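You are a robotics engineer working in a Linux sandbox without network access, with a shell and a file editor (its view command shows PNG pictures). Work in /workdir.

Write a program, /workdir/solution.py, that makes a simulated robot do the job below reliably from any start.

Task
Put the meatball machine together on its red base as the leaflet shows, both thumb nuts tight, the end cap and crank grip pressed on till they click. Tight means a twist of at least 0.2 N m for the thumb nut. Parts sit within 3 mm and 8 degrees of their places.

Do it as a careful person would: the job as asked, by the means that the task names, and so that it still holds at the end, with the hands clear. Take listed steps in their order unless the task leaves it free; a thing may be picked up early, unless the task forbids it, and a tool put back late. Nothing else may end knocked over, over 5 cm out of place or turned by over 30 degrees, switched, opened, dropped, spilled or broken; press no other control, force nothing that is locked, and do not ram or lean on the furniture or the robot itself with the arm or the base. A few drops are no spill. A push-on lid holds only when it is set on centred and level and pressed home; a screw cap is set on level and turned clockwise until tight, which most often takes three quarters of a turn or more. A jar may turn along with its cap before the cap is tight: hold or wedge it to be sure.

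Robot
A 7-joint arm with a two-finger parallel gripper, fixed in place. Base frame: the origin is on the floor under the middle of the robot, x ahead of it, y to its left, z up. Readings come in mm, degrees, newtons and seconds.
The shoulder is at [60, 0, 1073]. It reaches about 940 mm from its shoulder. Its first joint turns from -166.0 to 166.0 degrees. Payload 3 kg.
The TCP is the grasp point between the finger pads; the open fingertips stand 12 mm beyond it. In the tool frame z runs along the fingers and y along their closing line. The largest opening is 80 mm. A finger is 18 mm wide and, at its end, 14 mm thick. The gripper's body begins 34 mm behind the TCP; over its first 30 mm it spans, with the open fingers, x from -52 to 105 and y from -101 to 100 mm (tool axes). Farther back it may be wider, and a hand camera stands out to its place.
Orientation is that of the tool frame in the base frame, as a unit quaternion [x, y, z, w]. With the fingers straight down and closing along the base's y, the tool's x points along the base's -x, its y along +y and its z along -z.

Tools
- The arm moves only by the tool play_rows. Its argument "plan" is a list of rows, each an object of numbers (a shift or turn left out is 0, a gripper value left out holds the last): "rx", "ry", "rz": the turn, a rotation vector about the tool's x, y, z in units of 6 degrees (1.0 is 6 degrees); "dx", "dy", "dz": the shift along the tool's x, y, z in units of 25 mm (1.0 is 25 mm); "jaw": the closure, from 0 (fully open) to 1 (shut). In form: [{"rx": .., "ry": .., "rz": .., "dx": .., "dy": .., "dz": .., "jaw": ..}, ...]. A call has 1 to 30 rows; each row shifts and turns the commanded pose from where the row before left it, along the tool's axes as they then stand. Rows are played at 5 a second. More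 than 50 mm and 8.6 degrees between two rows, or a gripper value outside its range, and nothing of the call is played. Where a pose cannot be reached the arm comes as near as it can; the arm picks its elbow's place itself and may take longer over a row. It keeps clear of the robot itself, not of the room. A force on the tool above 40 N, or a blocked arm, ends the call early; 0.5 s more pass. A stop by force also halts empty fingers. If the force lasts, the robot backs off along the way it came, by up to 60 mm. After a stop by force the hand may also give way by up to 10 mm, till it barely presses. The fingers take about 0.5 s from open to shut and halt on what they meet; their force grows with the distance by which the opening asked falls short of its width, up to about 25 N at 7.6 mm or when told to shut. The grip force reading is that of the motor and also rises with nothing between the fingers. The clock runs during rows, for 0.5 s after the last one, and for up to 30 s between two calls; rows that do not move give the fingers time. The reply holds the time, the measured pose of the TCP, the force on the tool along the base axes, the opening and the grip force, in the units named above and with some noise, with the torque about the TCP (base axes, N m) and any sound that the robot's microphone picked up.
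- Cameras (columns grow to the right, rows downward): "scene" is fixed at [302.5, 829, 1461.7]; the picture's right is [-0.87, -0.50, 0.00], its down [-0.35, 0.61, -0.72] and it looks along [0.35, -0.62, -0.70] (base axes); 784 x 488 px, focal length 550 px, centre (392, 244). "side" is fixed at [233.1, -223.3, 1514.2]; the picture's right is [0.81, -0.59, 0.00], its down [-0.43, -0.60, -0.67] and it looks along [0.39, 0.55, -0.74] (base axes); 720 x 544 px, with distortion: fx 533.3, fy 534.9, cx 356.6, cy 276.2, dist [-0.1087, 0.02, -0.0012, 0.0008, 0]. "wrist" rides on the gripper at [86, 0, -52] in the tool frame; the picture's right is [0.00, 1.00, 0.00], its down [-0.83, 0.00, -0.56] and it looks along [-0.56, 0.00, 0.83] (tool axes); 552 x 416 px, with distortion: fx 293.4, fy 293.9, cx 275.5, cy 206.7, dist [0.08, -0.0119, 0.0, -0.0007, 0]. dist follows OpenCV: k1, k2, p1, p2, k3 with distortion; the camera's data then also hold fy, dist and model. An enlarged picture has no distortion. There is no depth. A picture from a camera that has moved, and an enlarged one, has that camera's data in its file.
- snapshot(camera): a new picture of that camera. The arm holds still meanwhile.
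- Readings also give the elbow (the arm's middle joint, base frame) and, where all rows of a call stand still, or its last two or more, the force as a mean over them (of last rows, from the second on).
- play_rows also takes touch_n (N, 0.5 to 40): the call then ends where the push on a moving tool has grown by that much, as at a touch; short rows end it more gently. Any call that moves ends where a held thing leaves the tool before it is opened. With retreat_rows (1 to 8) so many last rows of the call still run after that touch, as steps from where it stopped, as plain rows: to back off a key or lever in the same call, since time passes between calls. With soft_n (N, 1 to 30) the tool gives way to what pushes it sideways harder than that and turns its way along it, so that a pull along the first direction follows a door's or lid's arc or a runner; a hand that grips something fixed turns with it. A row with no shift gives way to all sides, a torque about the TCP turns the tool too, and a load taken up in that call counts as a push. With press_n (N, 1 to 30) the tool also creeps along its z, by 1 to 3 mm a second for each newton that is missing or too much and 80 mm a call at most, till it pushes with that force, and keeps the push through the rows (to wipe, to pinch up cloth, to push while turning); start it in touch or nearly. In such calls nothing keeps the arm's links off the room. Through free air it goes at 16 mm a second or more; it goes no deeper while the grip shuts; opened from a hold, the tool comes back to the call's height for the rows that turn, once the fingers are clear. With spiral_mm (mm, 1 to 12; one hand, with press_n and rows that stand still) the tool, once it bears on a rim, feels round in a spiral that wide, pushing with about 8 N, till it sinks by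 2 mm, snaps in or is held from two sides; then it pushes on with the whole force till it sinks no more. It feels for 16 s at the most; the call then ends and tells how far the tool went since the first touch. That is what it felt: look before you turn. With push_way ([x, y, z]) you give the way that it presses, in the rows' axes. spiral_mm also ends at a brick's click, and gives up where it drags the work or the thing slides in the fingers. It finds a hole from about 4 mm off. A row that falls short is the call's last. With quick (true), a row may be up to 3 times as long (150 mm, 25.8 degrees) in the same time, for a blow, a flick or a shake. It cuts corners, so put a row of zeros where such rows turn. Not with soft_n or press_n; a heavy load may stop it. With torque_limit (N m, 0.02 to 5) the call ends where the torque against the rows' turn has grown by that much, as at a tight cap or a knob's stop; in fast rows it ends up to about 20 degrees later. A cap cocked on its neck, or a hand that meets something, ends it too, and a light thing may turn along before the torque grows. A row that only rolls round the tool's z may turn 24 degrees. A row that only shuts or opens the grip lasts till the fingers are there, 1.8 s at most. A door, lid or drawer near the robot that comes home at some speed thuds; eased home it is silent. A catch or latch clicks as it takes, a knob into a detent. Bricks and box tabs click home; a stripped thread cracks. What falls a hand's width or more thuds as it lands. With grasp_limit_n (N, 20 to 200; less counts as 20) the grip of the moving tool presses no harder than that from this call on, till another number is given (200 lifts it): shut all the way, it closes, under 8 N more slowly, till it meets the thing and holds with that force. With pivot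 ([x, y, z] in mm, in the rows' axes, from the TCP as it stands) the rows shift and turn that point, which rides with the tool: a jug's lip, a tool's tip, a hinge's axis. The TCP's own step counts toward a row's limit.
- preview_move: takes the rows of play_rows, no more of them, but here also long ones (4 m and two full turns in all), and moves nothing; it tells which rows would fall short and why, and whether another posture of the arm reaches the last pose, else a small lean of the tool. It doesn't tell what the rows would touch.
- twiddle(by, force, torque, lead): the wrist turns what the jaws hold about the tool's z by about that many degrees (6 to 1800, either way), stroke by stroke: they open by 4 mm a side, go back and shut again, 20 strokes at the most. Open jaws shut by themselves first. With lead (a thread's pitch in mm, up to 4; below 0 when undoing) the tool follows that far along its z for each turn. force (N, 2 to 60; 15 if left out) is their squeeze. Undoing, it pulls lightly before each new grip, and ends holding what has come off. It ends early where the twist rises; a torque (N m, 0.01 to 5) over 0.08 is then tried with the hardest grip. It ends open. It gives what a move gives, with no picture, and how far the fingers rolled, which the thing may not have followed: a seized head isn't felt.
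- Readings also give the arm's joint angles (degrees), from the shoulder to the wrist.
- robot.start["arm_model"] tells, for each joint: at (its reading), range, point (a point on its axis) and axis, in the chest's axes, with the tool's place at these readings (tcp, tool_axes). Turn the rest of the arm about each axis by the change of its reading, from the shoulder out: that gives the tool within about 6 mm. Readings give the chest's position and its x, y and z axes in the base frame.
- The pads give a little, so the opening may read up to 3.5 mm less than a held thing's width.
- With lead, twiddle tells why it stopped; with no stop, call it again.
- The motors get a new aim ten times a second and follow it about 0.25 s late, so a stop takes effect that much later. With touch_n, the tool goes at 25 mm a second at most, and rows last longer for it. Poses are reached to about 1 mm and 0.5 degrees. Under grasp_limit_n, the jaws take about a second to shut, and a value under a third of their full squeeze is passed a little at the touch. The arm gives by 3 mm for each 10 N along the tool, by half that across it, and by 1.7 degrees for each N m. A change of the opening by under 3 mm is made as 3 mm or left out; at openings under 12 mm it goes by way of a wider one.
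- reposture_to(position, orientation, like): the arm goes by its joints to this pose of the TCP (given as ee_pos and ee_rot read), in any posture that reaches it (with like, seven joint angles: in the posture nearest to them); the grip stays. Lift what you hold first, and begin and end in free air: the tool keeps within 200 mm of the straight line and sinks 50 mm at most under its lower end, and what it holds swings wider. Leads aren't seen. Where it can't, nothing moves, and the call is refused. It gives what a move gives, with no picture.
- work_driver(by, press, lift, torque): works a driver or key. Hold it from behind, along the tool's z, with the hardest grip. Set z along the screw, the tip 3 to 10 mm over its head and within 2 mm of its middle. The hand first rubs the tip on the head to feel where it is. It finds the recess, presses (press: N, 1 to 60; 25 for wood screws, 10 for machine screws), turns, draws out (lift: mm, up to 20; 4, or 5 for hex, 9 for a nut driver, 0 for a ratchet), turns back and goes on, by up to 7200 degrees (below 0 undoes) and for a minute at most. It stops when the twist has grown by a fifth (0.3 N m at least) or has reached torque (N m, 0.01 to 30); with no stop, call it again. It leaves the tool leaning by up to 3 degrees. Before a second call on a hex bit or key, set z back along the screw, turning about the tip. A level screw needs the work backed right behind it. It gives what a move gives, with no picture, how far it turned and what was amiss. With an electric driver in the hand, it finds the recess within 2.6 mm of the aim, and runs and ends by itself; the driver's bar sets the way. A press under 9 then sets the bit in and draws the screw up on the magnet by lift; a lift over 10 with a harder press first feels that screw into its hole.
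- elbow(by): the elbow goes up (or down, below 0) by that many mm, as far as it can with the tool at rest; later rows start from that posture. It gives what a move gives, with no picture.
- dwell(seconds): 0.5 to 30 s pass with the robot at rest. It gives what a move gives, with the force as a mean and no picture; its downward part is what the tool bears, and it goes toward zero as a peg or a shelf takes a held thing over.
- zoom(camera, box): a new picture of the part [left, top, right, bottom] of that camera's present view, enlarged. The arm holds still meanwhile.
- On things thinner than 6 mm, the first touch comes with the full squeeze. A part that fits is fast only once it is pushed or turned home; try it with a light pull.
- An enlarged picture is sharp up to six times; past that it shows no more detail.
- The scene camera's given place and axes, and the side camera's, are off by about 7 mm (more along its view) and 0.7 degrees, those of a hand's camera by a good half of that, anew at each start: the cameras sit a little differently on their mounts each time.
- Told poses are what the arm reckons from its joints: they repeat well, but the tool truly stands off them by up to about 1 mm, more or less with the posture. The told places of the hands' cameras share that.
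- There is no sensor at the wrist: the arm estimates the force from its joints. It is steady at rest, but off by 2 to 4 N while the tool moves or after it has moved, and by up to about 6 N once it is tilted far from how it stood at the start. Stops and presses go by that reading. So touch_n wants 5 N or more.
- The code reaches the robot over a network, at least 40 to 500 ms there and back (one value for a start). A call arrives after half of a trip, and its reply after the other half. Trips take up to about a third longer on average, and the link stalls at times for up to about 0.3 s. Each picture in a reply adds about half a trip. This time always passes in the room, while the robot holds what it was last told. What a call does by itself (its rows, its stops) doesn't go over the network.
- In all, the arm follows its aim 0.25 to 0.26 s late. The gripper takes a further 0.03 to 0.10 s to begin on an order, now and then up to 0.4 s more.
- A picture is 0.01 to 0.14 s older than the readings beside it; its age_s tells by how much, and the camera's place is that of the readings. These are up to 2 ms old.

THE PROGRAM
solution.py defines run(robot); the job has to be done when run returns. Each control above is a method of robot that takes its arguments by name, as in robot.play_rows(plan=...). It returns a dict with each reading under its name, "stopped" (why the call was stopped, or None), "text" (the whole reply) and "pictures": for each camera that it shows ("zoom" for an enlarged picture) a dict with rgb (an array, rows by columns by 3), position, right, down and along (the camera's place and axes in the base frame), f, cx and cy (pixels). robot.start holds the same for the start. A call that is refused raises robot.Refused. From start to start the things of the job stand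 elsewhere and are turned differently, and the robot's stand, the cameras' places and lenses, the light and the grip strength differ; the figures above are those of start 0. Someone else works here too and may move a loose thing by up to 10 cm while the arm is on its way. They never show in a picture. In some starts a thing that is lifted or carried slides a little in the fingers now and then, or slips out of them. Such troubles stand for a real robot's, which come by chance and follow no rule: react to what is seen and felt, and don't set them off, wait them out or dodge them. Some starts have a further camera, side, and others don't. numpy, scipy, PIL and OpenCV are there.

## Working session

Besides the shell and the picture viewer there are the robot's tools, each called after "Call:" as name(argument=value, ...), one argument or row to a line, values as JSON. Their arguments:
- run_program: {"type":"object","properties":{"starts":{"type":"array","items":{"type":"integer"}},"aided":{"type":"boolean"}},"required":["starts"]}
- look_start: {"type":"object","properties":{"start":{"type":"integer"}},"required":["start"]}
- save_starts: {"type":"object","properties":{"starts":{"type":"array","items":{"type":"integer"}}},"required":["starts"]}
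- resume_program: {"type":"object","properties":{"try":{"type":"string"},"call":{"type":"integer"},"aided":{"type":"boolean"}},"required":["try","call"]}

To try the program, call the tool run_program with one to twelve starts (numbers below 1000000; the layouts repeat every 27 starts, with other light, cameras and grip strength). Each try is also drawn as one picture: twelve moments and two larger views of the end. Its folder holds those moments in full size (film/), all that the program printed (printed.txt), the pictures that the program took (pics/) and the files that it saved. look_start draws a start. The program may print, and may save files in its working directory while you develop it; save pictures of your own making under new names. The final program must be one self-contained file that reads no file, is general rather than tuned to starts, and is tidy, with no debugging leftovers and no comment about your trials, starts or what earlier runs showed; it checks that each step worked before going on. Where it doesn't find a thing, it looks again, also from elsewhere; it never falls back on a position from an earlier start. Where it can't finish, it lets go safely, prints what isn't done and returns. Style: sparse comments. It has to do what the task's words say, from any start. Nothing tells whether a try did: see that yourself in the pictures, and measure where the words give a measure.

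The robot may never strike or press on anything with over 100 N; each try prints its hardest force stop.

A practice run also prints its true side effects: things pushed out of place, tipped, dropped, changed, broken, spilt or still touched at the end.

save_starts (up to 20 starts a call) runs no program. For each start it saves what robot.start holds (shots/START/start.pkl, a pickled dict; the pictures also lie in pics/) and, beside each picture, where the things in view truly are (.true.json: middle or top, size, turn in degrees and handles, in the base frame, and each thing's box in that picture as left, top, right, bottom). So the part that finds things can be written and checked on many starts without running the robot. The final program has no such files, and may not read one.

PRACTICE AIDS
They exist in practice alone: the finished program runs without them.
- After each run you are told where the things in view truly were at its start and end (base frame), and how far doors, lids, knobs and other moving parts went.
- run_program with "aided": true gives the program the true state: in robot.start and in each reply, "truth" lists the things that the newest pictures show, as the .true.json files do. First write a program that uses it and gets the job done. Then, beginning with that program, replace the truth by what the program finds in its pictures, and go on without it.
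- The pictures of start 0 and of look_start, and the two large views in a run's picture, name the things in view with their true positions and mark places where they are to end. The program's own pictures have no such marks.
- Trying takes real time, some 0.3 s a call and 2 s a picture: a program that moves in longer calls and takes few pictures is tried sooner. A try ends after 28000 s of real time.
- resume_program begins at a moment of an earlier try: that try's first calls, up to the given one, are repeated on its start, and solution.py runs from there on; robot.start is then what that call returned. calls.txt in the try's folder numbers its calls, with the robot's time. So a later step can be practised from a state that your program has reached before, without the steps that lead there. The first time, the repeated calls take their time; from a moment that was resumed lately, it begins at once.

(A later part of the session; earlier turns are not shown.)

```bash
cd /workdir/dev; cat p6b_plan.py
```

```text
# ---------------------------------------------------------------- choosing a grip

Grip = collections.namedtuple('Grip', 'cost pose width')
Stand = collections.namedtuple('Stand', 'cost tool opening posture')
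Plan = collections.namedtuple('Plan', 'cost name grip pick lift goal final')
Shove = collections.namedtuple('Shove', 'stand path by_post')
# Places for the machine that may make room behind it.
MACHINE_PLACES = ((28, 0), (-28, 0), (44, 0), (-44, 0), (-24, -19), (24, -19), (60, 0), (-105, 0))
SLACK = (6, 9)  # how much farther the hand goes than the machine, along x and y
APPROACH = 85


@functools.cache
def grips(kind):
    """Poses of the tool in a part's frame that hold it, the soundest first."""
    shape, found = SHAPES[kind], []
    for width, (x0, x1), (z0, z1), cost, at, tilts in STRIPS[kind]:
        strip = lattice(np.arange(x0, x1 + 1, 2), [0], np.arange(z0, z1 + 0.1, 0.5))
        heights = np.arange(z1 + 5.5, z0 + 1, -max(1.5, (z1 - z0) / (3 if cost else 5)))
        for tilt, x, z in itertools.product(tilts, np.linspace(x0, x1, 1 + (x1 - x0) // 15), heights):
            for spot in [(0, 0, 2)] + [(0, 0, 7), (4, 0, 7), (-4, 0, 7)] * (abs(tilt) > 20):
                pose = shift(x, 0, z) @ DOWN @ turn(EY, tilt) @ shift(-np.array(spot))
                p = apply(inv(pose), strip)
                touch = strip[(np.abs(p[:, 0]) < 8.5) & (p[:, 2] > -8) & (p[:, 2] < 12.01), 2]
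                length = np.ptp(touch) if len(touch) else 0
                if length < min(4.5, z1 - z0):
                    continue
                pose = at @ pose
                skin = apply(inv(pose), shape.skin())
                if HAND.nearest(skin, 4) < 3 or fingers(math.ceil(width + 1.5)).nearest(skin, 1) < -0.4:
                    continue
                lever = np.linalg.norm(np.cross(apply(pose, spot) - BALANCE.get(kind, shape.middle), pose[:3, 1]))
                flaws = min(abs(tilt), 90) / 40 + 8 / length + lever / 40 + 0.1 * (spot[2] > 2)
                found.append(Grip(cost + flaws, pose, width))
    return sorted(found, key=lambda grip: grip.cost)


def likenesses(kind):
    """The turns about its axis after which a part can be held, and put in its place, just the same."""
    count = {'crank': 1, 'carrier plate': 2, 'bridge bar': 2}.get(kind, 24)
    return np.array([turn(EZ, 360 * i / count) for i in range(count)])


class Site:
    """A place where a part is to be taken up or set down, with the hand's best stand there for each grip."""

    def __init__(self, world, kinematics, name, pose, lift, taking, skip=()):
        self.world, self.kinematics, self.name, self.pose, self.taking = world, kinematics, name, pose, taking
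        cloud = world.cloud((name, *skip))
        self.cloud = cloud[(np.linalg.norm(cloud - pose[:3, 3], axis=1) < 330) & (world.height(cloud) > 2)]
        self.own = apply(pose, shape_of(name).skin())
        self.lift = np.outer(np.linspace(0, 1, 2 + int(np.linalg.norm(lift) / 14))[1:], lift)
        self.least = 1.2  # the room that the hand needs
        self.known = {}

    def stand(self, grip, turns):
        key = grip.pose.tobytes(), turns.tobytes()
            self.known[key] = self.reach(self.openings(self.pose @ turns @ grip.pose, grip.width))

    def path(self, tool):
        """The shifts of the hand that must be free, the farthest last."""
        return np.r_[self.lift, np.outer((12, 25, 45, APPROACH), -tool[:3, 2])] if self.taking else self.lift

    def openings(self, tools, width):
        """The tool poses that leave room for the hand, each with its cost and the opening."""
        outline = np.r_[corners(HAND), corners(fingers(round(width)))]
        tools = tools[tools[:, 2, 2] < -0.15]
        heights = self.world.height(outline @ tools[:, :3, :3].transpose(0, 2, 1) + tools[:, None, :3, 3])
        for tool in filter(self.kinematics.may_reach, tools[heights.min(1, initial=9) > 1.2]):
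            points, shifts = apply(inv(tool), self.cloud), np.r_[[(0, 0, 0)], self.path(tool)] @ tool[:3, :3]

            def swept(shape, cap, points=points, shifts=shifts):
                near = within(points, shape.lo - cap + shifts.min(0), shape.hi + cap + shifts.max(0))
                cap = shape.nearest(near, cap)
                return cap if cap < self.least else shape.nearest((near - shifts[1:, None]).reshape(-1, 3), cap)

            body = swept(HAND, 9) - 1
            for spare, loss in ((14, 0), (8, 0.5), (5, 2)) * int(body > self.least):
                opening = min(80, max(13, round(width + spare)))
                jaws = fingers(opening, opening - round(width))
                room = min(swept(jaws, body), 2 * self.world.height(apply(tool, corners(jaws))).min() - 1)
                own = apply(inv(tool), self.own), np.outer((0, 6, 12, 20, 30), -EZ)
                if room > self.least and swept(fingers(opening), 2, *own) > self.least - 0.7:
                    loss += 3 * sum(alike(tool, other, 8, 25) for other in self.world.mishaps)
                    yield (8 - room) ** 2 / 20 + loss + (angle(tool[:3, 2], -EZ) / 55) ** 3, tool, opening
                    if room > 4:
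                        break

    def reach(self, options):
        arm, best = self.kinematics, None
        for cost, tool, opening in sorted(options, key=lambda option: option[0]):
            if best and cost >= best.cost - 0.2:
                break
            for first in arm.postures(tool):
                for q in itertools.chain([first], arm.swivels(tool, first)):
                    room = self.world.arm_room(self.cloud, arm, q)
                    far = arm.solve(shift(self.path(tool)[-1]) @ tool, q) if room > 5 else None
                    if (far is not None and np.abs(far - q).max() < 50
                            and self.world.arm_room(self.cloud, arm, (q + far) / 2) > 5):
                        total = cost + max(arm.strain(q), arm.strain(far)) + max(0, 25 - room) / 8
                        if not best or total < best.cost:
                            best = Stand(total, tool, opening, far)
                    if room > 20:
                        break
        return best


class Planner:
    def __init__(self, world, kinematics):
        self.world, self.kinematics = world, kinematics

    def way_out(self, name, skip=()):
        """The shift after which a part can rise freely, or None if it is hemmed in."""
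        world, skin = self.world, self.world.skin(name)

        def sunk(shape, pose, by):
            return np.count_nonzero(shape.distance(within(apply(inv(pose), skin + by), shape.lo, shape.hi)) < 0)

        things = [(shape, pose, sunk(shape, pose, 0) + 3) for shape, pose in world.things((name, *skip))]
        slants = [(turn(EZ, yaw) @ turn(EY, slope))[:3, 2] for slope in (20, 40, 60, 80) for yaw in range(0, 360, 45)]
        for length, way in itertools.product(range(50, 151, 20), [EZ] + slants):
            bend = (length - 15) * way
            shifts = np.r_[np.outer(np.arange(3, length, 4), way), bend + np.outer(np.arange(0, 200, 12), EZ)]
            if not world.under_cloth(skin + bend) and all(
                    sunk(shape, pose, by) <= most for by in shifts for shape, pose, most in things[2 * (way is EZ):]):
                return max(length, (way is EZ and world.on_base(name)) * (world.top() + 14 - skin[:, 2].min())) * way
        return None

    def source(self, name, skip=()):
        way = self.way_out(name, skip)
        return None if way is None else Site(self.world, self.kinematics, name, self.world.poses[name], way, True, skip)

    def target(self, name, pose, final=False):
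        """The site at which a part is set down; in the machine it comes down from above the tallest thing there."""
        rise = self.world.top() + 14 - pose[2, 3] if final else 60
        return Site(self.world, self.kinematics, name, pose, rise * EZ, False)

    def plan(self, source, target, final=False, square=False):
        """A grip that takes a part from one site to another; with square it keeps its turn, up to right angles."""
        kind, best = kind_of(source.name), None
        turns = likenesses(kind)
        for grip in grips(kind):
            if best and grip.cost > best.grip.cost + 0.55 * (best.cost - best.grip.cost) - 0.1:
                break
            if final and kind == 'thumb nut' and grip.pose[2, 2] > -0.999:
                continue
            if max((site.pose @ turns @ grip.pose)[:, 2, 2].min() for site in (source, target)) > -0.15:
                continue
            for some in [turns[i::6] for i in range(6)] if square else [turns]:
                pick = source.stand(grip, some)
                place = pick and target.stand(grip, some)
                if place and (not best or grip.cost + pick.cost + place.cost < best.cost):
                    best = Plan(grip.cost + pick.cost + place.cost, source.name, grip, pick, source.lift[-1],
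                                place.tool @ inv(pick.tool) @ source.pose, final)
        return best

    def hardship(self, source):
        """The cost of the easiest way to take a part up at all."""
        least = math.inf
        for grip in grips(kind_of(source.name)) if source else ():
            if grip.cost > 0.6 * least:
                break
            stand = source.stand(grip, likenesses(kind_of(source.name)))
            least = min(least, grip.cost + stand.cost) if stand else least
        return least

    def can_take(self, source):
        return self.hardship(source) < math.inf

    def free_spots(self, name, avoid):
        """Places on the board with much room around them and within easy reach, the best first."""
        spots = apply(self.world.board, lattice(range(-310, 311, 20), range(-150, 81, 20), [0]))
        cloud = np.r_[self.world.cloud((name,)), apply(self.world.board, BASE.skin())][::7]
        cloud = np.r_[cloud[self.world.height(cloud) > 3], np.reshape(avoid, (-1, 3)) + 300 * EZ]
        looming = 0.3 * self.world.height(cloud)
        room = np.array([np.min(np.linalg.norm((cloud - spot)[:, :2], axis=1) - looming) for spot in spots])
        reach = np.linalg.norm((spots - self.kinematics.shoulder)[:, :2], axis=1)
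        cost = np.abs(reach - 560) / 150 - np.minimum(room, 80) / 25
        chosen = []
        for spot in spots[np.argsort(cost)]:
            if len(chosen) < 4 and all(np.linalg.norm(spot - other) > 70 for other in chosen):
                chosen.append(spot)
        return chosen

    def resting_poses(self, name, now, avoid=(), as_held=False):
        """Poses in which a part can be laid aside; lying, its top points toward the robot if it may."""
        kind, shape, cloud = kind_of(name), shape_of(name), self.world.cloud((name,))
        if kind in HOMES and kind in FLAT and self.world.has_room_for(shape, self.world.board @ shift(HOMES[kind])):
            yield self.world.board @ shift(HOMES[kind])
        tilts = sorted(STANCES.get(kind, (0,)), key=lambda tilt: max(70, abs(tilt - angle(now[:3, 2], EZ))))
        spots = self.free_spots(name, avoid)
        for stance in [frame(now[:3, :3])] if as_held else [turn(EY, tilt) for tilt in tilts]:
            yaws = (0, 45, -45, 90, -90, 135, -135, 180) if stance[2, 2] < 1 or kind in FLAT else (0,)
            ranked = sorted(itertools.product(enumerate(yaws), enumerate(spots)), key=lambda p: p[0][0] + 3 * p[1][0])
            for (_, yaw), (_, spot) in ranked:
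                x, y, _ = self.kinematics.shoulder - spot
                pose = turn(EZ, math.degrees(math.atan2(y, x)) + yaw) @ stance @ shift(-shape.middle)
                pose = shift(spot - apply(pose, shape.skin())[:, 2].min() * EZ) @ pose
                if shape.nearest(apply(inv(pose), cloud), 10) > 8:
                    yield pose

    def lay_aside(self, source, onward=None, avoid=()):
        """A plan to put a part down on a free spot: if possible one from which it can be taken to the site onward."""
        name, spare = source.name, None

        def leads_on(pose):
            return not onward or self.plan(Site(self.world, self.kinematics, name, pose, 50 * EZ, True), onward)

        for pose in itertools.islice(self.resting_poses(name, source.pose, avoid), 20):
            if spare and not leads_on(pose):
                continue
            plan = self.plan(source, self.target(name, pose))
            if plan and (spare or leads_on(pose)):
                return plan
            spare = spare or plan
        return spare

    def own_move(self, name, skip=()):
        """The plan that takes a part to its goal; failing that, or if it isn't due yet, aside."""
        source, plan = self.source(name, skip), None
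        target = self.target(name, self.world.seat(name), True) if name == self.world.due() else None
        if source and target:
            plan = (kind_of(name) == 'die plate' and self.plan(source, target, final=True, square=True)
                    or self.plan(source, target, final=True))
        return plan or self.can_take(source) and self.lay_aside(source, target)

    def next_move(self, name):
        """A part's own move, or else one that takes a neighbour out of its way."""
        if plan := self.own_move(name):
            return plan
        skin = self.world.skin(name)
        apart = {other: shape_of(other).nearest(apply(inv(self.world.poses[other]), skin), 130)
                 for other in self.world.loose() if other != name}
        near = sorted((other for other in apart if apart[other] < 130), key=apart.get)[:4]
        for some in [(other,) for other in near] + [tuple(near)] * (len(near) > 1):
            if self.can_take(self.source(name, some)) and self.own_move(name, some):
                for other in some:
                    source = self.source(other)
                    plan = self.can_take(source) and self.lay_aside(source, avoid=skin[::20])
                    if plan:
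                        return plan
        return None

    def brush_cloth(self, name):
        """A next move in which the hand may press into the heap of cloth, as little as can be."""
        pressed = copy.copy(self.world)
        for firm in (0.9, 0.8, 0.7, 0.6) if len(self.world.cloth) else ():
            pressed.firm = firm
            if plan := Planner(pressed, self.kinematics).next_move(name):
                return plan
        return None

    def shove(self, axis, to):
        """How to move the machine: along x by a post, held low so that it doesn't tip; along y by a push at its edge."""
        world, length = self.world, to - self.world.drift()[axis]
        ahead = world.base @ turn(EZ, 90 * axis + 180 * (length < 0))
        way = abs(length) * ahead[:3, 0]
        cloud = np.concatenate([apply(world.board, HOLDERS.skin()), *map(world.skin, world.loose())])
        now, *later = (BASE.nearest(apply(inv(world.base), cloud - k / 3 * way), 5) for k in range(4))
        if abs(length) < 6 or min(later) < now - 1:
            return None
        if axis:
            tools = [ahead @ shift(-BASE.hi[1] - 5, 0, 7.5) @ turn(EY, -lean) @ shift(-9, 0, 12) @ turn(EZ, yaw) @ DOWN
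                     for lean in (0, 8, 13, 16) for yaw in (0, 180)]
        else:
            tools = [world.base @ shift(x, 0, 60) @ turn(EZ, yaw) @ DOWN @ turn(EY, 78)
                     for x in (POST, -POST) for yaw in range(-135, -44, 15)]
        site, stroke = Site(world, self.kinematics, 'thumb nut 1', world.base, EZ, True), way + SLACK[axis] * unit(way)
        stand = site.reach(option for option in site.openings(np.array(tools), 36) if all(
            world.hand_room(cloud, shift(k / 3 * stroke) @ option[1], option[2], 5) > 1.5 for k in range(4)))
        reached = stand and self.kinematics.solve(shift(stroke) @ stand.tool, stand.posture) is not None
        return Shove(stand, (stroke, way), not axis) if reached else None

    def shoves(self, place):
        """The moves that take the machine to a place, each planned when the last has been made."""
        return filter(None, (self.shove(axis, place[axis]) for axis in (1, 0)))

    def make_room(self, name):
        """A place for the machine, at which a part that lies behind it can be got at."""
        for place in MACHINE_PLACES:
            after = Planner(copy.copy(self.world), self.kinematics)
            for shove in after.shoves(place):
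                after.world.move_machine(shift(shove.path[-1]))
            if after.world.base is not self.world.base and after.next_move(name):
                return place
        return None
```

```bash
cd /workdir/dev; cat p8_job.py
```

```text
# ---------------------------------------------------------------- looking around

SEEN = 0.35  # the least quality with which a part counts as seen
SEATED = (1.5, 1.5, 3, 0.7, 0.7, 0.7)  # the spread of a part's pose in its seat


def box_points(shape, pose, margin=0):
    return apply(pose, lattice(*zip(shape.lo - margin, shape.hi + margin)))


class Scout:
    WIDE = (((-250, -270, 430), (-270, -50, 0)), ((-300, 20, 450), (-250, -30, 0)), ((0, 20, 470), (0, -30, 0)),
            ((300, 20, 450), (250, -30, 0)), ((250, -270, 430), (270, -50, 0)), ((0, -290, 430), (0, -40, 0)))
    CLOSE = ((-190, -100, 270), (0, -290, 220), (190, -100, 270), (0, -60, 350))
    AROUND = ((270, 120, 300), (10, -60, 500), (200, -230, 260), (1, -330, 260))
    AREA = lattice(range(-460, 461, 20), range(-280, 241, 20), [0])
    ROUNDS = np.r_[lattice((-260, 0, 260), (-150, 80), [0]), lattice((-500, 500), [-50], [0])]

    def __init__(self, arm):
        self.arm = arm

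    @property
    def world(self):
        return self.arm.world

    def pictures(self, stations, points):
        """Pictures of some points from stations, each an eye and a target; all are in the board's frame."""
        board, views = self.world.board, []
        for eye, target in stations:
            way = board[:3, :3] @ np.subtract(eye, target)
            distance = np.linalg.norm(way)
            inward = unit((self.arm.kinematics.shoulder - apply(board, eye)) * (1, 1, 0))
            for lean in (0, 0.15, 0.3, 0.5):
                q = self.arm.vantage(apply(board, target), [unit(way) + lean * inward], (distance, 0.88 * distance))
                if q is not None:
                    with contextlib.suppress(Trouble):
                        self.arm.travel(q)
                        views.append(self.arm.picture(apply(board, points), 2))
                    break
        if len(views) < 2:
            raise Trouble("the arm couldn't look around")
        return views

    def first_sight(self, pictures):
        """A rough pose of the base; if the first pictures don't show it, the arm pans from high up."""
        arm, views = self.arm, [View(p, Mount()) for p in pictures.values()]
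        high = arm.raised(arm.q, 130)
        pans = [] if high is None else [high + (pan, 0, 0, 0, 0, 0, 0) for pan in (-60, -30, 30, 0)]
        while (base := find_base(views)) is None:
            if not pans:
                raise Trouble("the red base wasn't found")
            arm.repose(pans.pop())
            for camera in ('wrist', 'scene'):
                views.append(View(arm.call('snapshot', camera=camera)['pictures'][camera], Mount()))
        return base

    def set_up(self, pictures):
        """Finds the base, the camera's true seat, the things that stand around and the parts."""
        def landmarks(base):
            return [(BASE, base)] + [(SHAPES[kind], base @ shift(HOMES[kind])) for kind in PLATES]

        world = self.arm.world = World(self.first_sight(pictures))
        wide = self.pictures(self.WIDE, self.AREA)
        base = find_base(wide)
        base = world.base if base is None else base
        world.base = world.board = fit(landmarks(base), wide, (0.3, 0.3, 2, 6, 6, 1), play=2, fine=1) @ base
        world.leaflet, world.cloth = leaflet_points(world.board, wide), cloth_points(world.board, wide, 2)
        points = np.r_[lattice((-100, 100), (-200, 65), (0, 20)), lattice((-70, 70), [0], [195])]
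        close = self.pictures([(eye, (0, -70, 20)) for eye in self.CLOSE], points)
        world.base = world.board = calibrate(landmarks(world.base), wide + close, self.arm.mount)[0]
        if support([(BASE, world.base)], close)[0] < 0.3:
            raise Trouble("the red base wasn't recognised from near by")
        world.leaflet = leaflet_points(world.board, wide)
        with contextlib.suppress(Trouble):
            self.measure_cloth(wide)
        seek(world, STEPS, wide, cells_over(world.board, (-450, -270), (450, 210)))
        world.doubts += [apply(world.board, HOMES[name]) for name in world.missing() if name in HOMES]
        self.search(STEPS)

    def measure_cloth(self, views):
        world = self.world
        if len(world.cloth):
            x, y, _ = apply(inv(world.board), world.cloth).mean(0)
            stations = [((x - math.copysign(dx, x), y + dy, z), (x, y, 50)) for dx, dy, z in self.AROUND]
            views = views + self.pictures(stations, lattice((x - 190, x + 190), (y - 170, y + 170), (0, 150)))
            world.cloth = cloth_points(world.board, views, 4)

    def sight_machine(self, views):
        """Takes up the machine's place from pictures. Returns False if they show that it isn't about there."""
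        world = self.world
        still = [name for name in world.fitted if name not in SWINGING]
        machine, others = [(BASE, world.base)] + world.placed(still), world.things(still)[2:]

        def fitted(spread):
            move = fit(machine, views, spread, others, play=0.2)
            return *support([(shape, move @ pose) for shape, pose in machine], views, others), move

        share, length, move = fitted((0.01, 0.01, 0.3, 1.5, 1.5, 0.5))
        if length < 300:
            return True
        if share < 0.45 and (wider := fitted((0.01, 0.01, 4, 10, 10, 0.5)))[0] > share + 0.08:
            share, _, move = wider
        if share > 0.28:
            world.move_machine(move)
        return share > 0.28

    def sight_crank(self, views):
        """Takes up how the crank stands, as it may sag or swing round. Returns False if it isn't to be seen."""
        world, shape, seat = self.world, SHAPES['crank'], self.world.seat('crank')
        if 'crank' not in world.fitted:
            return True
        grip = 'crank grip'
        riders = [grip] if grip in world.poses and gap(world.poses[grip], world.seat(grip))[0] < 10 else []
        others = world.things(('crank', *riders))

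        def fitted(yaw, sag, spread):
            swung = seat @ turn(EZ, yaw) @ inv(seat)
            blockers = others + [(rider, swung @ pose) for rider, pose in world.placed(riders)]
            start = swung @ seat @ shift(sag / 4, 0, sag / 8) @ turn(EY, sag)
            pose = fit([(shape, start)], views, spread, blockers, start, play=0.1) @ start
            return quality('crank', pose, views, blockers), pose

        if support([(shape, seat)], views, others + world.placed(riders))[1] < 120:
            return True
        sags, unsure = ((3,), 0.4) if 'end cap' in world.fitted else ((1, 4.5), 1.5)
        best = max((fitted(0, sag, (2, unsure, 4, 1.2, 0.9, 0.4)) for sag in sags), key=lambda f: f[0])
        if best[0] < 0.42:
            other = max((fitted(yaw, 1, (2, 3, 4, 0.8, 0.8, 1)) for yaw in range(0, 360, 8)), key=lambda f: f[0])
            best = other if other[0] > best[0] + 0.08 else best
        if best[0] < 0.27:
            return False
        swung = seat @ turn(EZ, heading(inv(seat) @ best[1])) @ inv(seat)
        world.poses.update({'crank': best[1], **{name: swung @ world.poses[name] for name in riders}})
        return True

    def confirm_machine(self, views):
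        if not (self.sight_machine(views) and self.sight_crank(views)):
            self.world.doubts.append(self.world.base[:3, 3])
            raise Trouble("the machine isn't as it was left")

    def find_machine(self):
        views = self.pictures(self.WIDE, self.AREA)
        base = find_base(views)
        if base is not None:
            off = inv(self.world.base) @ base
            off = shift(*off[:2, 3], 0) @ turn(EZ, wrap(heading(off), 180))
            self.world.move_machine(self.world.base @ off @ inv(self.world.base))
        if not self.sight_machine(views):
            raise Trouble("the machine wasn't found again")

    def review_machine(self, views):
        """Checks the machine, and that the part which went on last is still in its place."""
        world = self.world
        if not self.sight_machine(views):
            self.find_machine()
        self.sight_crank(views)
        for name in world.fitted[-1:]:
            kind, pose, others = kind_of(name), world.poses[name], world.things((name,))
            if in_view(kind, pose, views, others) and polish(kind, pose, views, others, SEATED)[0] < 0.25:
                world.fitted.remove(name)

    def look_near(self, point):
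        """Checks the things around a point, and looks there for the parts that are missing."""
        world = self.world
        x, y, _ = apply(inv(world.board), point)
        stations = [((x + dx, y + dy, 380), (x, y, 0)) for dx, dy in ((-160, -40), (0, -190), (160, -40), (0, 30))]
        views = self.pictures(stations, lattice((x - 160, x + 160), (y - 160, y + 160), [0]))
        cells = cells_over(world.board, (x - 150, y - 150), (x + 150, y + 150))
        if np.linalg.norm((point - world.base[:3, 3])[:2]) < 220:
            self.review_machine(views)
            ledges = {round(STEPS[name].seat[2] + shape_of(name).hi[2]) for name in world.fitted}
            for z in {17, *ledges}:
                cells += cells_over(world.base, (-90, -60), (90, 60), (z - 8, z - 4, z))
        for name in world.loose():
            kind, others = kind_of(name), world.things((name,))
            if in_view(kind, world.poses[name], views, others):
                worth, world.poses[name] = polish(kind, world.poses[name], views, others, (4, 4, 4, 1.5, 1.5, 1))
                if worth < SEEN:
                    del world.poses[name]
        if world.missing():
            seek(world, world.missing(), views, cells)

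    def search(self, names):
        """Looks at the places that are in doubt, then all over the table till these parts are found."""
        while self.world.doubts:
            self.look_near(self.world.doubts.pop())
        rounds = apply(self.world.board, self.ROUNDS)
        for point in sorted(rounds, key=lambda p: np.linalg.norm(p - self.arm.pose[:3, 3])):
            if set(names) & set(self.world.missing()):
                with contextlib.suppress(Trouble):
                    self.look_near(point)

    def resting(self, name, views, spread):
        """Fits a part where it lies. Returns whether the last picture shows it."""
        kind, others, last = kind_of(name), self.world.things((name,)), self.world.poses[name]
        best = polish(kind, last, views, others, spread)
        if len(views) == 1:
            best = best_twin(kind, best, views, others, 0.04)
        pose = self.world.poses[name] = levelled(kind, best, views, others)[1]
        if quality(kind, pose, views[-1:], others) < SEEN:
            self.world.lose(name, last[:3, 3])
        return name in self.world.poses

    def look_at_crank(self):
        self.confirm_machine([self.arm.picture(box_points(SHAPES['crank'], self.world.seat('crank'), 45))])

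    def inspect(self, name):
        """Measures where a part on the machine is. Returns how far it stands above its seat."""
        world, kind, left = self.world, kind_of(name), self.world.poses[name]
        views = [self.arm.picture(box_points(SHAPES[kind], world.seat(name), 35))]
        self.confirm_machine(views)
        seat, others = world.seat(name), world.things((name,))
        level = frame(swing(left[:3, 2], EZ)[:3, :3] @ left[:3, :3], seat[:3, 3])
        tried = [polish(kind, shift(z * EZ) @ level, views, others, SEATED) for z in {0, STEPS[name].proud}]
        worth, pose = polish(kind, left, views, others, (5, 5, 5, 3, 3, 3))
        worth, pose = max(tried + [(worth - 0.07, pose)], key=lambda t: t[0])
        if worth > 0.3:
            world.poses[name] = pose
        elif name not in world.fitted:
            world.lose(name, seat[:3, 3])
            raise Trouble(f"the {kind} isn't seen in its place")
        return world.poses[name][2, 3] - seat[2, 3]


# ---------------------------------------------------------------- the job

class Job:
    ATTEMPTS = 18
    ROLL = (-195, 105)  # the stretch of the last joint that a stroke on a nut may use

    def __init__(self, robot):
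        self.pictures = robot.start['pictures']
        self.arm = Arm(robot)
        self.scout = Scout(self.arm)
        self.outlook = {}  # how hard it will be to take a part from a place when its turn comes
        self.attempts = collections.Counter()
        self.moved_for = None  # the part for whose sake the machine has been moved
        self.unseen = []  # grips on the way to which the camera didn't show the part
        self.askew = set()  # parts that look set on, but have to be set on anew

    @property
    def world(self):
        return self.arm.world

    @property
    def planner(self):
        return Planner(self.world, self.arm.kinematics)

    def take(self, plan):
        """Takes a part up. Returns False if a close look shows it elsewhere than the plan has it."""
        arm, world, name = self.arm, self.world, plan.name
        planned = world.poses[name]
        hold = inv(planned) @ plan.pick.tool
        arm.jaws(plan.pick.opening)
        arm.travel(plan.pick.posture, -plan.pick.tool[:3, 2])
        views, hidden = [], sum(alike(plan.pick.tool, tool, 25, 30) for tool in self.unseen) > 1
        for back, spread in ((APPROACH, (5, 5, 5, 3, 3, 2)), (28, (3, 3, 3, 1, 1, 1))):
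            arm.creep(world.poses[name] @ hold @ shift(0, 0, -back), clear=True)
            views.append(arm.picture(box_points(shape_of(name), world.poses[name], 8)))
            if not self.scout.resting(name, views, spread):
                self.unseen.append(plan.pick.tool)
                if hidden:  # it is found here again and again, so it just can't be seen from this side
                    world.poses[name], world.doubts, views = planned, [], []
            if name not in world.poses or not alike(world.poses[name] @ hold, plan.pick.tool, 5, 10):
                arm.back_out()
                return False
        tool = world.poses[name] @ hold
        arm.creep(tool @ shift(0, 0, -24), clear=True)
        arm.settle(tool @ shift(0, 0, -24))
        try:
            self.grasp(plan, tool)
        except Trouble:
            world.mishaps.append(tool)
            world.doubts += [planned[:3, 3]] * (name in world.poses)
            raise
        self.check_hold(10)
        return True

    def grasp(self, plan, tool):
        arm, name = self.arm, plan.name
        if arm.creep(tool, speed=15) and gap(arm.pose, tool)[0] > 2:
            raise Trouble(f'the fingers met something at the {kind_of(name)}')
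        arm.jaws(0)
        if not max(EMPTY, plan.grip.width - (6 if plan.grip.cost < 5 else 30)) < arm.width < plan.grip.width + 3:
            raise Trouble(f"the fingers didn't get the {kind_of(name)}")
        pose, start = self.world.poses.pop(name), arm.pose
        arm.held = name, inv(tool) @ pose
        if arm.creep(shift(plan.lift) @ start, touch=15):
            arm.creep(start, speed=15)
            arm.held, self.world.poses[name] = None, pose
            raise Trouble(f"the {kind_of(name)} doesn't come free")
        arm.exit = arm.pose[:3, 3], EZ
< truncated lines 293-396 >
... :3], (*hover[:2, 3], max(arm.pose[2, 3], hover[2, 3]))), clear=True)
            arm.creep(hover, clear=True)
            arm.settle(hover)
            views.append(self.check_hold(6, box_points(shape, shift(-25 * EZ) @ gates[0], 15)))
        return gates

    def lower(self, name, gates):
        """Lowers the held part through its gates. Returns the pose in which it should come to rest."""
        arm, step = self.arm, STEPS[name]
        heights = list(step.gates.values())
        seat = shift((step.seat[2] + step.proud - heights[-1]) * EZ) @ gates[-1]
        path = [(shift(-4 * EZ) @ gates[0], 10)]
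        if len(gates) > 1:
            path += [(shift((heights[1] - heights[0] + 3) * EZ) @ gates[0], 15), (shift(EZ) @ gates[1], 8)]
        if path[-1][0][2, 3] > seat[2, 3] + 12:
            path.append((shift(6 * EZ) @ seat, 20))
        path = [(pose, speed) for pose, speed in path if pose[2, 3] > seat[2, 3]] + [(shift(-2.5 * EZ) @ seat, 10)]
        for pose, speed in path:
            if arm.creep(pose @ inv(arm.held[1]), speed=speed):
                break
        return seat

    def ease_in(self, name):
        """Presses the held part down lightly, and twists it about its axis."""
        arm = self.arm
        down = (-arm.pose[2, :3]).tolist()
        if kind_of(name) == 'thumb nut':
            arm.roll(min(0, self.ROLL[1] - 200 - arm.q[6]))
            arm.roll(192, press_n=6)
        else:
            twist = 0 if kind_of(name) in PLATES else 6
            goals = [about(arm.carried[:3, 3], turn(EZ, k * twist)) @ arm.aim for k in (0, 1, -1, 1, -1, 0)]
            arm.line(*goals, degrees=3, press_n=8, push_way=down)

    def put_in(self, goal):
        arm, name = self.arm, self.arm.held[0]
        goal, opening = self.bring(goal, True)
        arm.heard = ''
        self.askew.discard(name)
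        for farther in (0, 0, 2, -2):  # pictures are least sure along the line of sight
            gates = self.line_up(name, goal)
            nudge = shift(farther * unit((arm.pose @ arm.camera)[:3, 2] * (1, 1, 0)))
            arm.creep(nudge @ arm.aim, clear=True)
            seat = self.lower(name, [nudge @ gate for gate in gates])
            if arm.carried[2, 3] > seat[2, 3] + 1.2:
                self.ease_in(name)
            if arm.carried[2, 3] < max(seat[2, 3], self.world.seat(name)[2, 3] + STEPS[name].proud) + 2:
                self.let_go(opening)
                self.scout.inspect(name)
                if self.world.is_set_on(name) and not STEPS[name].proud:
                    self.world.fitted.append(name)
                return
            goal = frame(arm.carried[:3, :3] if kind_of(name) in ROUND else goal[:3, :3], goal[:3, 3])
            goal = about(goal[:3, 3], swing(goal[:3, 2], EZ)) @ goal
            arm.creep(shift((gates[0][2, 3] + 12 - arm.carried[2, 3]) * EZ) @ arm.pose, touch=15, clear=True)
        self.world.doubts.append(self.world.base[:3, 3])
        raise Trouble(f"the {kind_of(name)} didn't go in")

    def come_over(self, name, height, width, opening):
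        """Brings the empty hand over a part on the machine. Returns the tool's pose at a height on the part's axis."""
        arm, world = self.arm, self.world
        level = frame(world.base[:3, :3], world.poses[name][:3, 3])
        site = Site(world, arm.kinematics, name, level, 40 * EZ, False)
        stand = site.stand(Grip(0, shift(0, 0, height) @ DOWN, width), likenesses(kind_of(name)))
        if not stand:
            raise Trouble(f"the hand can't get over the {kind_of(name)}")
        arm.jaws(opening)
        arm.travel(stand.posture)
        self.scout.inspect(name)
        return frame(stand.tool[:3, :3], apply(world.poses[name], (0, 0, height)))

    def square_up(self):
        """Turns the spindle till it stands as in the leaflet, with the flats of its square along the base."""
        arm, world, name = self.arm, self.world, 'feed spindle'
        tool = self.come_over(name, 116, 10, 24)
        for _ in range(4):
            arm.creep(shift(22 * EZ) @ tool, clear=True)
            views, others = [arm.picture(box_points(SQUARE, world.poses[name], 6))], world.things((name,))
            starts = [world.poses[name] @ turn(EZ, yaw) for yaw in range(-45, 45, 10)]
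            tried = [fit([(SQUARE, pose)], views, (0.3, 0.3, 5, 1, 1, 0.5), others, play=0.1, fine=0.15) @ pose
                     for pose in starts]
            world.poses[name] = max(tried, key=lambda pose: support([(SQUARE, pose)], views, others, 0.3)[0])
            off = heading(inv(world.base) @ world.poses[name])
            if abs(off) < 2:
                break
            roll = np.mean(self.ROLL) - off / 2 - arm.q[6]
            arm.roll(roll + wrap(heading(inv(arm.aim) @ world.poses[name]) - roll, 90))
            tool = frame(arm.aim[:3, :3], apply(world.poses[name], (0, 0, 116)))
            arm.settle(shift(22 * EZ) @ tool)
            arm.creep(tool, speed=15, clear=True)
            arm.jaws(0)
            arm.roll(off, 8)
            arm.jaws(24)
            tool = tool @ turn(EZ, off)
            world.poses[name] = world.poses[name] @ turn(EZ, -off)
        arm.back_out()

    def tighten(self, name):
        """Screws a nut down in strokes, till several in a row end early at the torque asked for."""
        arm, (back, front) = self.arm, self.ROLL
        tool = self.come_over(name, 15.5, 25, 34)
        arm.settle(shift(40 * EZ) @ tool)
        arm.creep(tool, speed=15, clear=True)
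        left, stops = self.world.poses[name][2, 3] - self.world.seat(name)[2, 3], 0
        for _ in range(18):
            arm.roll(back - arm.q[6])
            arm.jaws(0)
            if not 21 < arm.width < 28:
                raise Trouble("the fingers didn't get the thumb nut")
            start = arm.q[6]
            stopped = arm.roll(front - start, torque_limit=0.25)
            stops = stops + (1 if arm.q[6] - start < 45 else 0.5) if stopped else 0
            if stops >= 3:
                arm.roll(min(35, front - arm.q[6]), 5)
                break
            sunk = min(left, (arm.q[6] - start) / 360)
            left -= sunk
            arm.jaws(34)
            arm.line(shift(-sunk * EZ) @ arm.aim)
        arm.jaws(34)
        arm.back_out()

    def press_home(self, name):
        """Presses a part on with the shut fingertips, harder and harder till it clicks."""
        arm = self.arm
        tool = self.come_over(name, shape_of(name).hi[2] + 15, 0, 0)
        arm.creep(tool, clear=True)
        arm.creep(shift(-8 * EZ) @ tool, speed=10)
        for force in (12, 20, 30):
            if not arm.clicked:
                arm.play([{'dz': 0.0}] * 10, press_n=force)
        if not arm.clicked:
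            arm.line(shift(-20 * EZ) @ arm.aim, step=2)
        arm.line(shift(10 * EZ) @ arm.aim, step=5)
        arm.back_out()
        if not arm.clicked:
            self.askew.add(name)
            self.scout.inspect(name)
            raise Trouble(f"the {name} didn't click")

    def swing_crank(self):
        """Takes the crank's pin between the open fingers, and leads it round toward the right post."""
        arm, world = self.arm, self.world
        covered = 'crank grip' in world.fitted or 'crank grip' in world.poses and world.is_set_on('crank grip')
        name, width, height = ('crank grip', 23, 36) if covered else ('crank', 8, 32)
        arc = float(np.clip(-world.crank_turn(), -40, 40))
        world.leeway += 0.5 * (abs(arc) < 8)
        fork = shift(PIN * (name == 'crank'), 0, height) @ turn(EZ, arc / 2) @ DOWN
        site = Site(world, arm.kinematics, name, world.seat(name), 40 * EZ, False)
        stand = site.reach(site.openings(world.seat(name) @ fork @ np.array([turn(EZ, 0), turn(EZ, 180)]), width))
        if not stand:
            raise Trouble("the hand can't get over the crank")
        arm.jaws(stand.opening)
        arm.travel(stand.posture)
        before = world.seat(name)
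        self.scout.look_at_crank()
        tool = world.seat(name) @ inv(before) @ stand.tool
        if gap(tool, stand.tool)[0] < 6:
            arm.creep(tool, speed=15, clear=True)
            arm.jaws(width + 5)
            turns = np.linspace(0, arc + math.copysign(2, arc), 8)
            points = [apply(about(world.base[:3, 3], turn(EZ, yaw)), tool[:3, 3]) for yaw in turns]
            arm.line(*(frame(tool[:3, :3], point) for point in points), step=3, touch_n=8)
            arm.jaws(stand.opening)
            arm.back_out()
            self.scout.look_at_crank()

    def shove_machine(self, shove):
        arm, world = self.arm, self.world
        before, tool = world.base, shove.stand.tool
        arm.jaws(shove.stand.opening)
        arm.travel(shove.stand.posture, -tool[:3, 2])
        self.scout.confirm_machine([arm.picture(box_points(BASE, before))])
        world.doubts.append(before[:3, 3])
        if not alike(before, world.base, 6, 3):
            raise Trouble("the machine isn't as it was left")
        arm.creep(tool, speed=15, clear=True)
        if shove.by_post:
            arm.jaws(0)
            if arm.width < 12:
                raise Trouble("the fingers didn't get the post")
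        arm.line(*(shift(way) @ tool for way in shove.path), step=3, touch_n=36)
        world.move_machine(shift((arm.pose - tool)[:3, 3] * (1, 1, 0)) @ before @ inv(world.base))
        arm.jaws(shove.stand.opening)
        arm.back_out()
        self.scout.search([])

    def finish(self, name):
        """Makes a part fast that has been set on or, if it needs no fastening, makes sure of it from near by."""
        world = self.world
        if STEPS[name].proud:
            (self.tighten if kind_of(name) == 'thumb nut' else self.press_home)(name)
            if self.scout.inspect(name) > 2 and kind_of(name) == 'thumb nut':
                raise Trouble("the thumb nut isn't down on the bridge bar")
        else:
            self.come_over(name, max(world.top() - world.poses[name][2, 3], shape_of(name).hi[2]) + 20, 50, 64)
        if STEPS[name].proud or world.is_set_on(name):
            world.fitted.append(name)

    def is_urgent(self, name):
        """Whether a loose part is in the way, or would be much harder to get at when its turn comes."""
        world, planner = self.world, self.planner
        at = apply(inv(world.base), world.poses[name][:3, 3])
        if name == world.due() or world.is_set_on(name) or np.linalg.norm(at) > 260 or self.attempts[name] > 4:
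            return False
        key = name, *np.round(at / 25)
        if key not in self.outlook:
            later = Planner(world.before(name), self.arm.kinematics)
            self.outlook[key] = math.inf if world.on_base(name) else later.hardship(later.source(name))
        return self.outlook[key] > 6 and planner.hardship(planner.source(name)) <= self.outlook[key] - 2

    def fetch(self, name):
        """Takes a part to its place or aside, or makes room for that."""
        world, planner = self.world, self.planner
        if plan := planner.next_move(name) or planner.brush_cloth(name):
            if plan.final and name == 'crank' and world.height(world.poses[name][:3, 3]) < 100:
                self.square_up()
            if self.take(plan):
                (self.put_in if plan.final else self.lay_down)(plan.goal)
        elif place := planner.make_room(name):
            self.moved_for = name
            for shove in planner.shoves(place):
                self.shove_machine(shove)
        else:
            self.attempts[name] += 3
            world.doubts.append(world.poses[name][:3, 3])
            raise Trouble(f'no way was found to take the {kind_of(name)}')

    def advance(self, name):
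        """Makes one move toward having a part in its place."""
        world = self.world
        self.scout.search([name])
        if name not in world.poses:
            raise Trouble(f"the {kind_of(name)} wasn't found")
        if name in world.fitted:
            self.swing_crank()
        elif world.is_set_on(name) and name not in self.askew:
            self.finish(name)
        elif urgent := list(filter(self.is_urgent, world.loose())):
            planner = self.planner
            other = min(urgent, key=lambda part: (not world.on_base(part), planner.hardship(planner.source(part))))
            self.attempts.update({other: 1, name: -1})
            self.fetch(other)
        else:
            self.fetch(name)

    def draw_back(self):
        """Returns a machine that was drawn far aside, once the part for which that was done is on."""
        if self.moved_for in self.world.fitted:
            if np.linalg.norm(self.world.drift()) < 42:
                self.moved_for = None
            elif shove := self.planner.shove(0, 0):
                self.shove_machine(shove)

    def recover(self):
        """Gets the hand back into free air, and empty."""
        arm = self.arm
        arm.call('dwell', seconds=0.5)
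        arm.aim = arm.pose
        if not arm.held and arm.reading['grasp_force'] > 3:
            arm.jaws(arm.width + 10)
        arm.back_out(25)
        if arm.held:
            with contextlib.suppress(Trouble):
                self.check_hold(15)
        if arm.held:
            self.set_aside()

    def assemble(self):
        troubled = False
        while name := self.world.due():
            self.attempts[name] += 1
            if self.attempts[name] > self.ATTEMPTS:
                raise Trouble(f"the {kind_of(name)} couldn't be fitted")
            try:
                if troubled:
                    self.recover()
                troubled = False
                self.advance(name)
                self.draw_back()
            except Exception as trouble:
                print(f'{name}: {trouble}')
                troubled = True
            if 'pop' in self.arm.heard and 'end cap' in self.world.fitted:
                self.arm.heard = ''
                self.world.fitted.remove('end cap')
                self.world.doubts.append(self.world.base[:3, 3])

    def withdraw(self):
        """Lets go of whatever is held, and takes the hand up and away."""
        arm = self.arm
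        with contextlib.suppress(Trouble):
            self.recover()
        with contextlib.suppress(Trouble):
            if arm.held:
                arm.creep(shift(-self.world.height(arm.pose[:3, 3]) * EZ) @ arm.pose)
                self.let_go(arm.width + 10)
        with contextlib.suppress(Trouble):
            q = arm.raised(arm.q, 100)
            if q is not None and self.world:
                arm.travel(q)

    def run(self):
        try:
            self.scout.set_up(self.pictures)
            self.assemble()
        except Trouble as trouble:
            print(f'Stopped: {trouble}.')
        self.withdraw()
        left = [name for name in STEPS if not self.world or name not in self.world.fitted]
        print(f"Not fitted: {', '.join(left)}." if left else 'The machine is put together.')


def run(robot):
    Job(robot).run()
```

```bash
cd /workdir/dev; sed -n 290,400p p8_job.py
```

```text
            arm.held, self.world.poses[name] = None, pose
            raise Trouble(f"the {kind_of(name)} doesn't come free")
        arm.exit = arm.pose[:3, 3], EZ

    def check_hold(self, margin, also=()):
        """Measures how the part sits in the fingers, as it may have slid or swung. Returns the picture."""
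        (name, hold), tool = self.arm.held, self.arm.pose
        kind, others = kind_of(name), self.world.things()
        view = self.arm.picture(np.array([*box_points(SHAPES[kind], tool @ hold, margin), *also]))
        axes = tool @ shift(0, 0, 3)

        def fitted(axis, degrees, spread):
            start = axes @ turn(axis, degrees) @ inv(axes) @ tool @ hold
            pose = fit([(SHAPES[kind], start)], [view], spread, others, axes, play=0.1) @ start
            return quality(kind, pose, [view], others), pose

        swings = [(EY, degrees, (3, 8, 3, 5, 1, 5)) for degrees in (0, 12, -12, 25, -25, 45, -45, 70, -70)]
        twists = [(axis, degrees, (8, 8, 8, 4, 4, 4)) for degrees in (9, -9, 20, -20) for axis in (EZ, EX)]
        best = fitted(EY, 0, (1, 3, 1, 1, 0.4, 1))
        for axis, degrees, spread in swings + twists * (kind == 'feed spindle'):
            if best[0] < 0.45 or not degrees:
                other = fitted(axis, degrees, spread)
                best = other if other[0] > best[0] + 0.04 else best
        if best[0] < 0.25:
            raise Trouble(f"the {kind} isn't seen in the fingers")
        self.arm.held = name, inv(tool) @ best[1]
        view.blockers.append((SHAPES[kind], best[1]))
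        return view

    def stand_for(self, goal, final):
        """Where the hand has to be to set the part down as it is held, and the way up from there."""
        name, hold = self.arm.held
        turns = likenesses(kind_of(name))
        site, grip = self.planner.target(name, goal, final), Grip(0, inv(hold), self.arm.width + 1.5)
        site.least = -1.5 if final else 0
        return site.stand(grip, turns[:1]) or site.stand(grip, turns)

    def bring(self, goal, final):
        """Carries the held part to above a goal. Returns how it will sit there, and the opening that lets it go."""
        for _ in range(2):
            if stand := self.stand_for(goal, final):
                with contextlib.suppress(Refusal):
                    self.arm.travel(stand.posture)
                    return stand.tool @ self.arm.held[1], stand.opening
        raise Trouble(f"the {kind_of(self.arm.held[0])} can't be set down as it is held")

    def let_go(self, opening):
        arm = self.arm
        self.world.poses[arm.held[0]], arm.held = arm.carried, None
        arm.jaws(opening)
        arm.back_out(8)

    def lay_down(self, goal):
        arm, name = self.arm, self.arm.held[0]
        goal, opening = self.bring(goal, False)
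        with contextlib.suppress(Trouble):
            self.check_hold(10)
        tool = goal @ inv(arm.held[1])
        if not alike(tool, shift(-60 * EZ) @ arm.pose, 15, 12):
            raise Trouble(f'the {kind_of(name)} has swung in the fingers')
        if not arm.creep(shift(8 * EZ) @ tool):
            arm.creep(shift(-2 * EZ) @ tool, speed=10)
        self.let_go(opening)
        view = arm.picture(box_points(shape_of(name), self.world.poses[name], 25))
        self.scout.resting(name, [view], (5, 5, 8, 4, 4, 1))

    def set_aside(self):
        """Lays the held part down: from a little height if the fingers are in the way, at worst just as it is held."""
        name, now = self.arm.held[0], self.arm.carried
        for as_held, height in ((False, 0), (False, 5), (True, 0), (True, 8), (True, 20)):
            for pose in itertools.islice(self.planner.resting_poses(name, now, as_held=as_held), 40):
                if self.stand_for(shift(height * EZ) @ pose, False):
                    self.lay_down(shift(height * EZ) @ pose)
                    return
        raise Trouble(f'there is no place to lay the {kind_of(name)} down')

    def gates(self, name, goal, views):
        """The poses in which a part passes into each of its mates, from where the pictures show them."""
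        world, gates = self.world, []
        before = world.base
        self.scout.confirm_machine(views)
        for mate, height in STEPS[name].gates.items():
            point = np.array([*STEPS[name].seat[:2], height])
            if mate == 'base':
                point = apply(world.base, point)
            else:
                pose, others = world.poses[mate], world.things((mate,))
                move = fit([(shape_of(mate), pose)], views, (0.5, 0.5, 0.3, 0.8, 0.8, 0.2), others, pose, play=0.1)
                pose = world.poses[mate] = move @ pose
                point = apply(pose, point - STEPS[mate].seat)
            gates.append(frame((world.base @ inv(before) @ goal)[:3, :3], point))
        return gates

    def line_up(self, name, goal):
        """Hovers with the held part just over its mate, till pictures show it to be in line."""
        arm, shape = self.arm, shape_of(name)
        views = [self.check_hold(6, box_points(shape, goal, 30))]
        for _ in range(4):
            gates = self.gates(name, goal, views[-2:])
            goal, hover = gates[0], shift(7 * EZ) @ gates[0] @ inv(arm.held[1])
            distance, twist = gap(arm.pose, hover)
            if distance < 1.4 and twist < 1 and len(views) > 1:
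                break
            if twist > 15:
                raise Trouble(f'the {kind_of(name)} has swung in the fingers')
            if distance > 12:
                arm.creep(frame(hover[:3, :3], (*hover[:2, 3], max(arm.pose[2, 3], hover[2, 3]))), clear=True)
            arm.creep(hover, clear=True)
            arm.settle(hover)
            views.append(self.check_hold(6, box_points(shape, shift(-25 * EZ) @ gates[0], 15)))
        return gates
```

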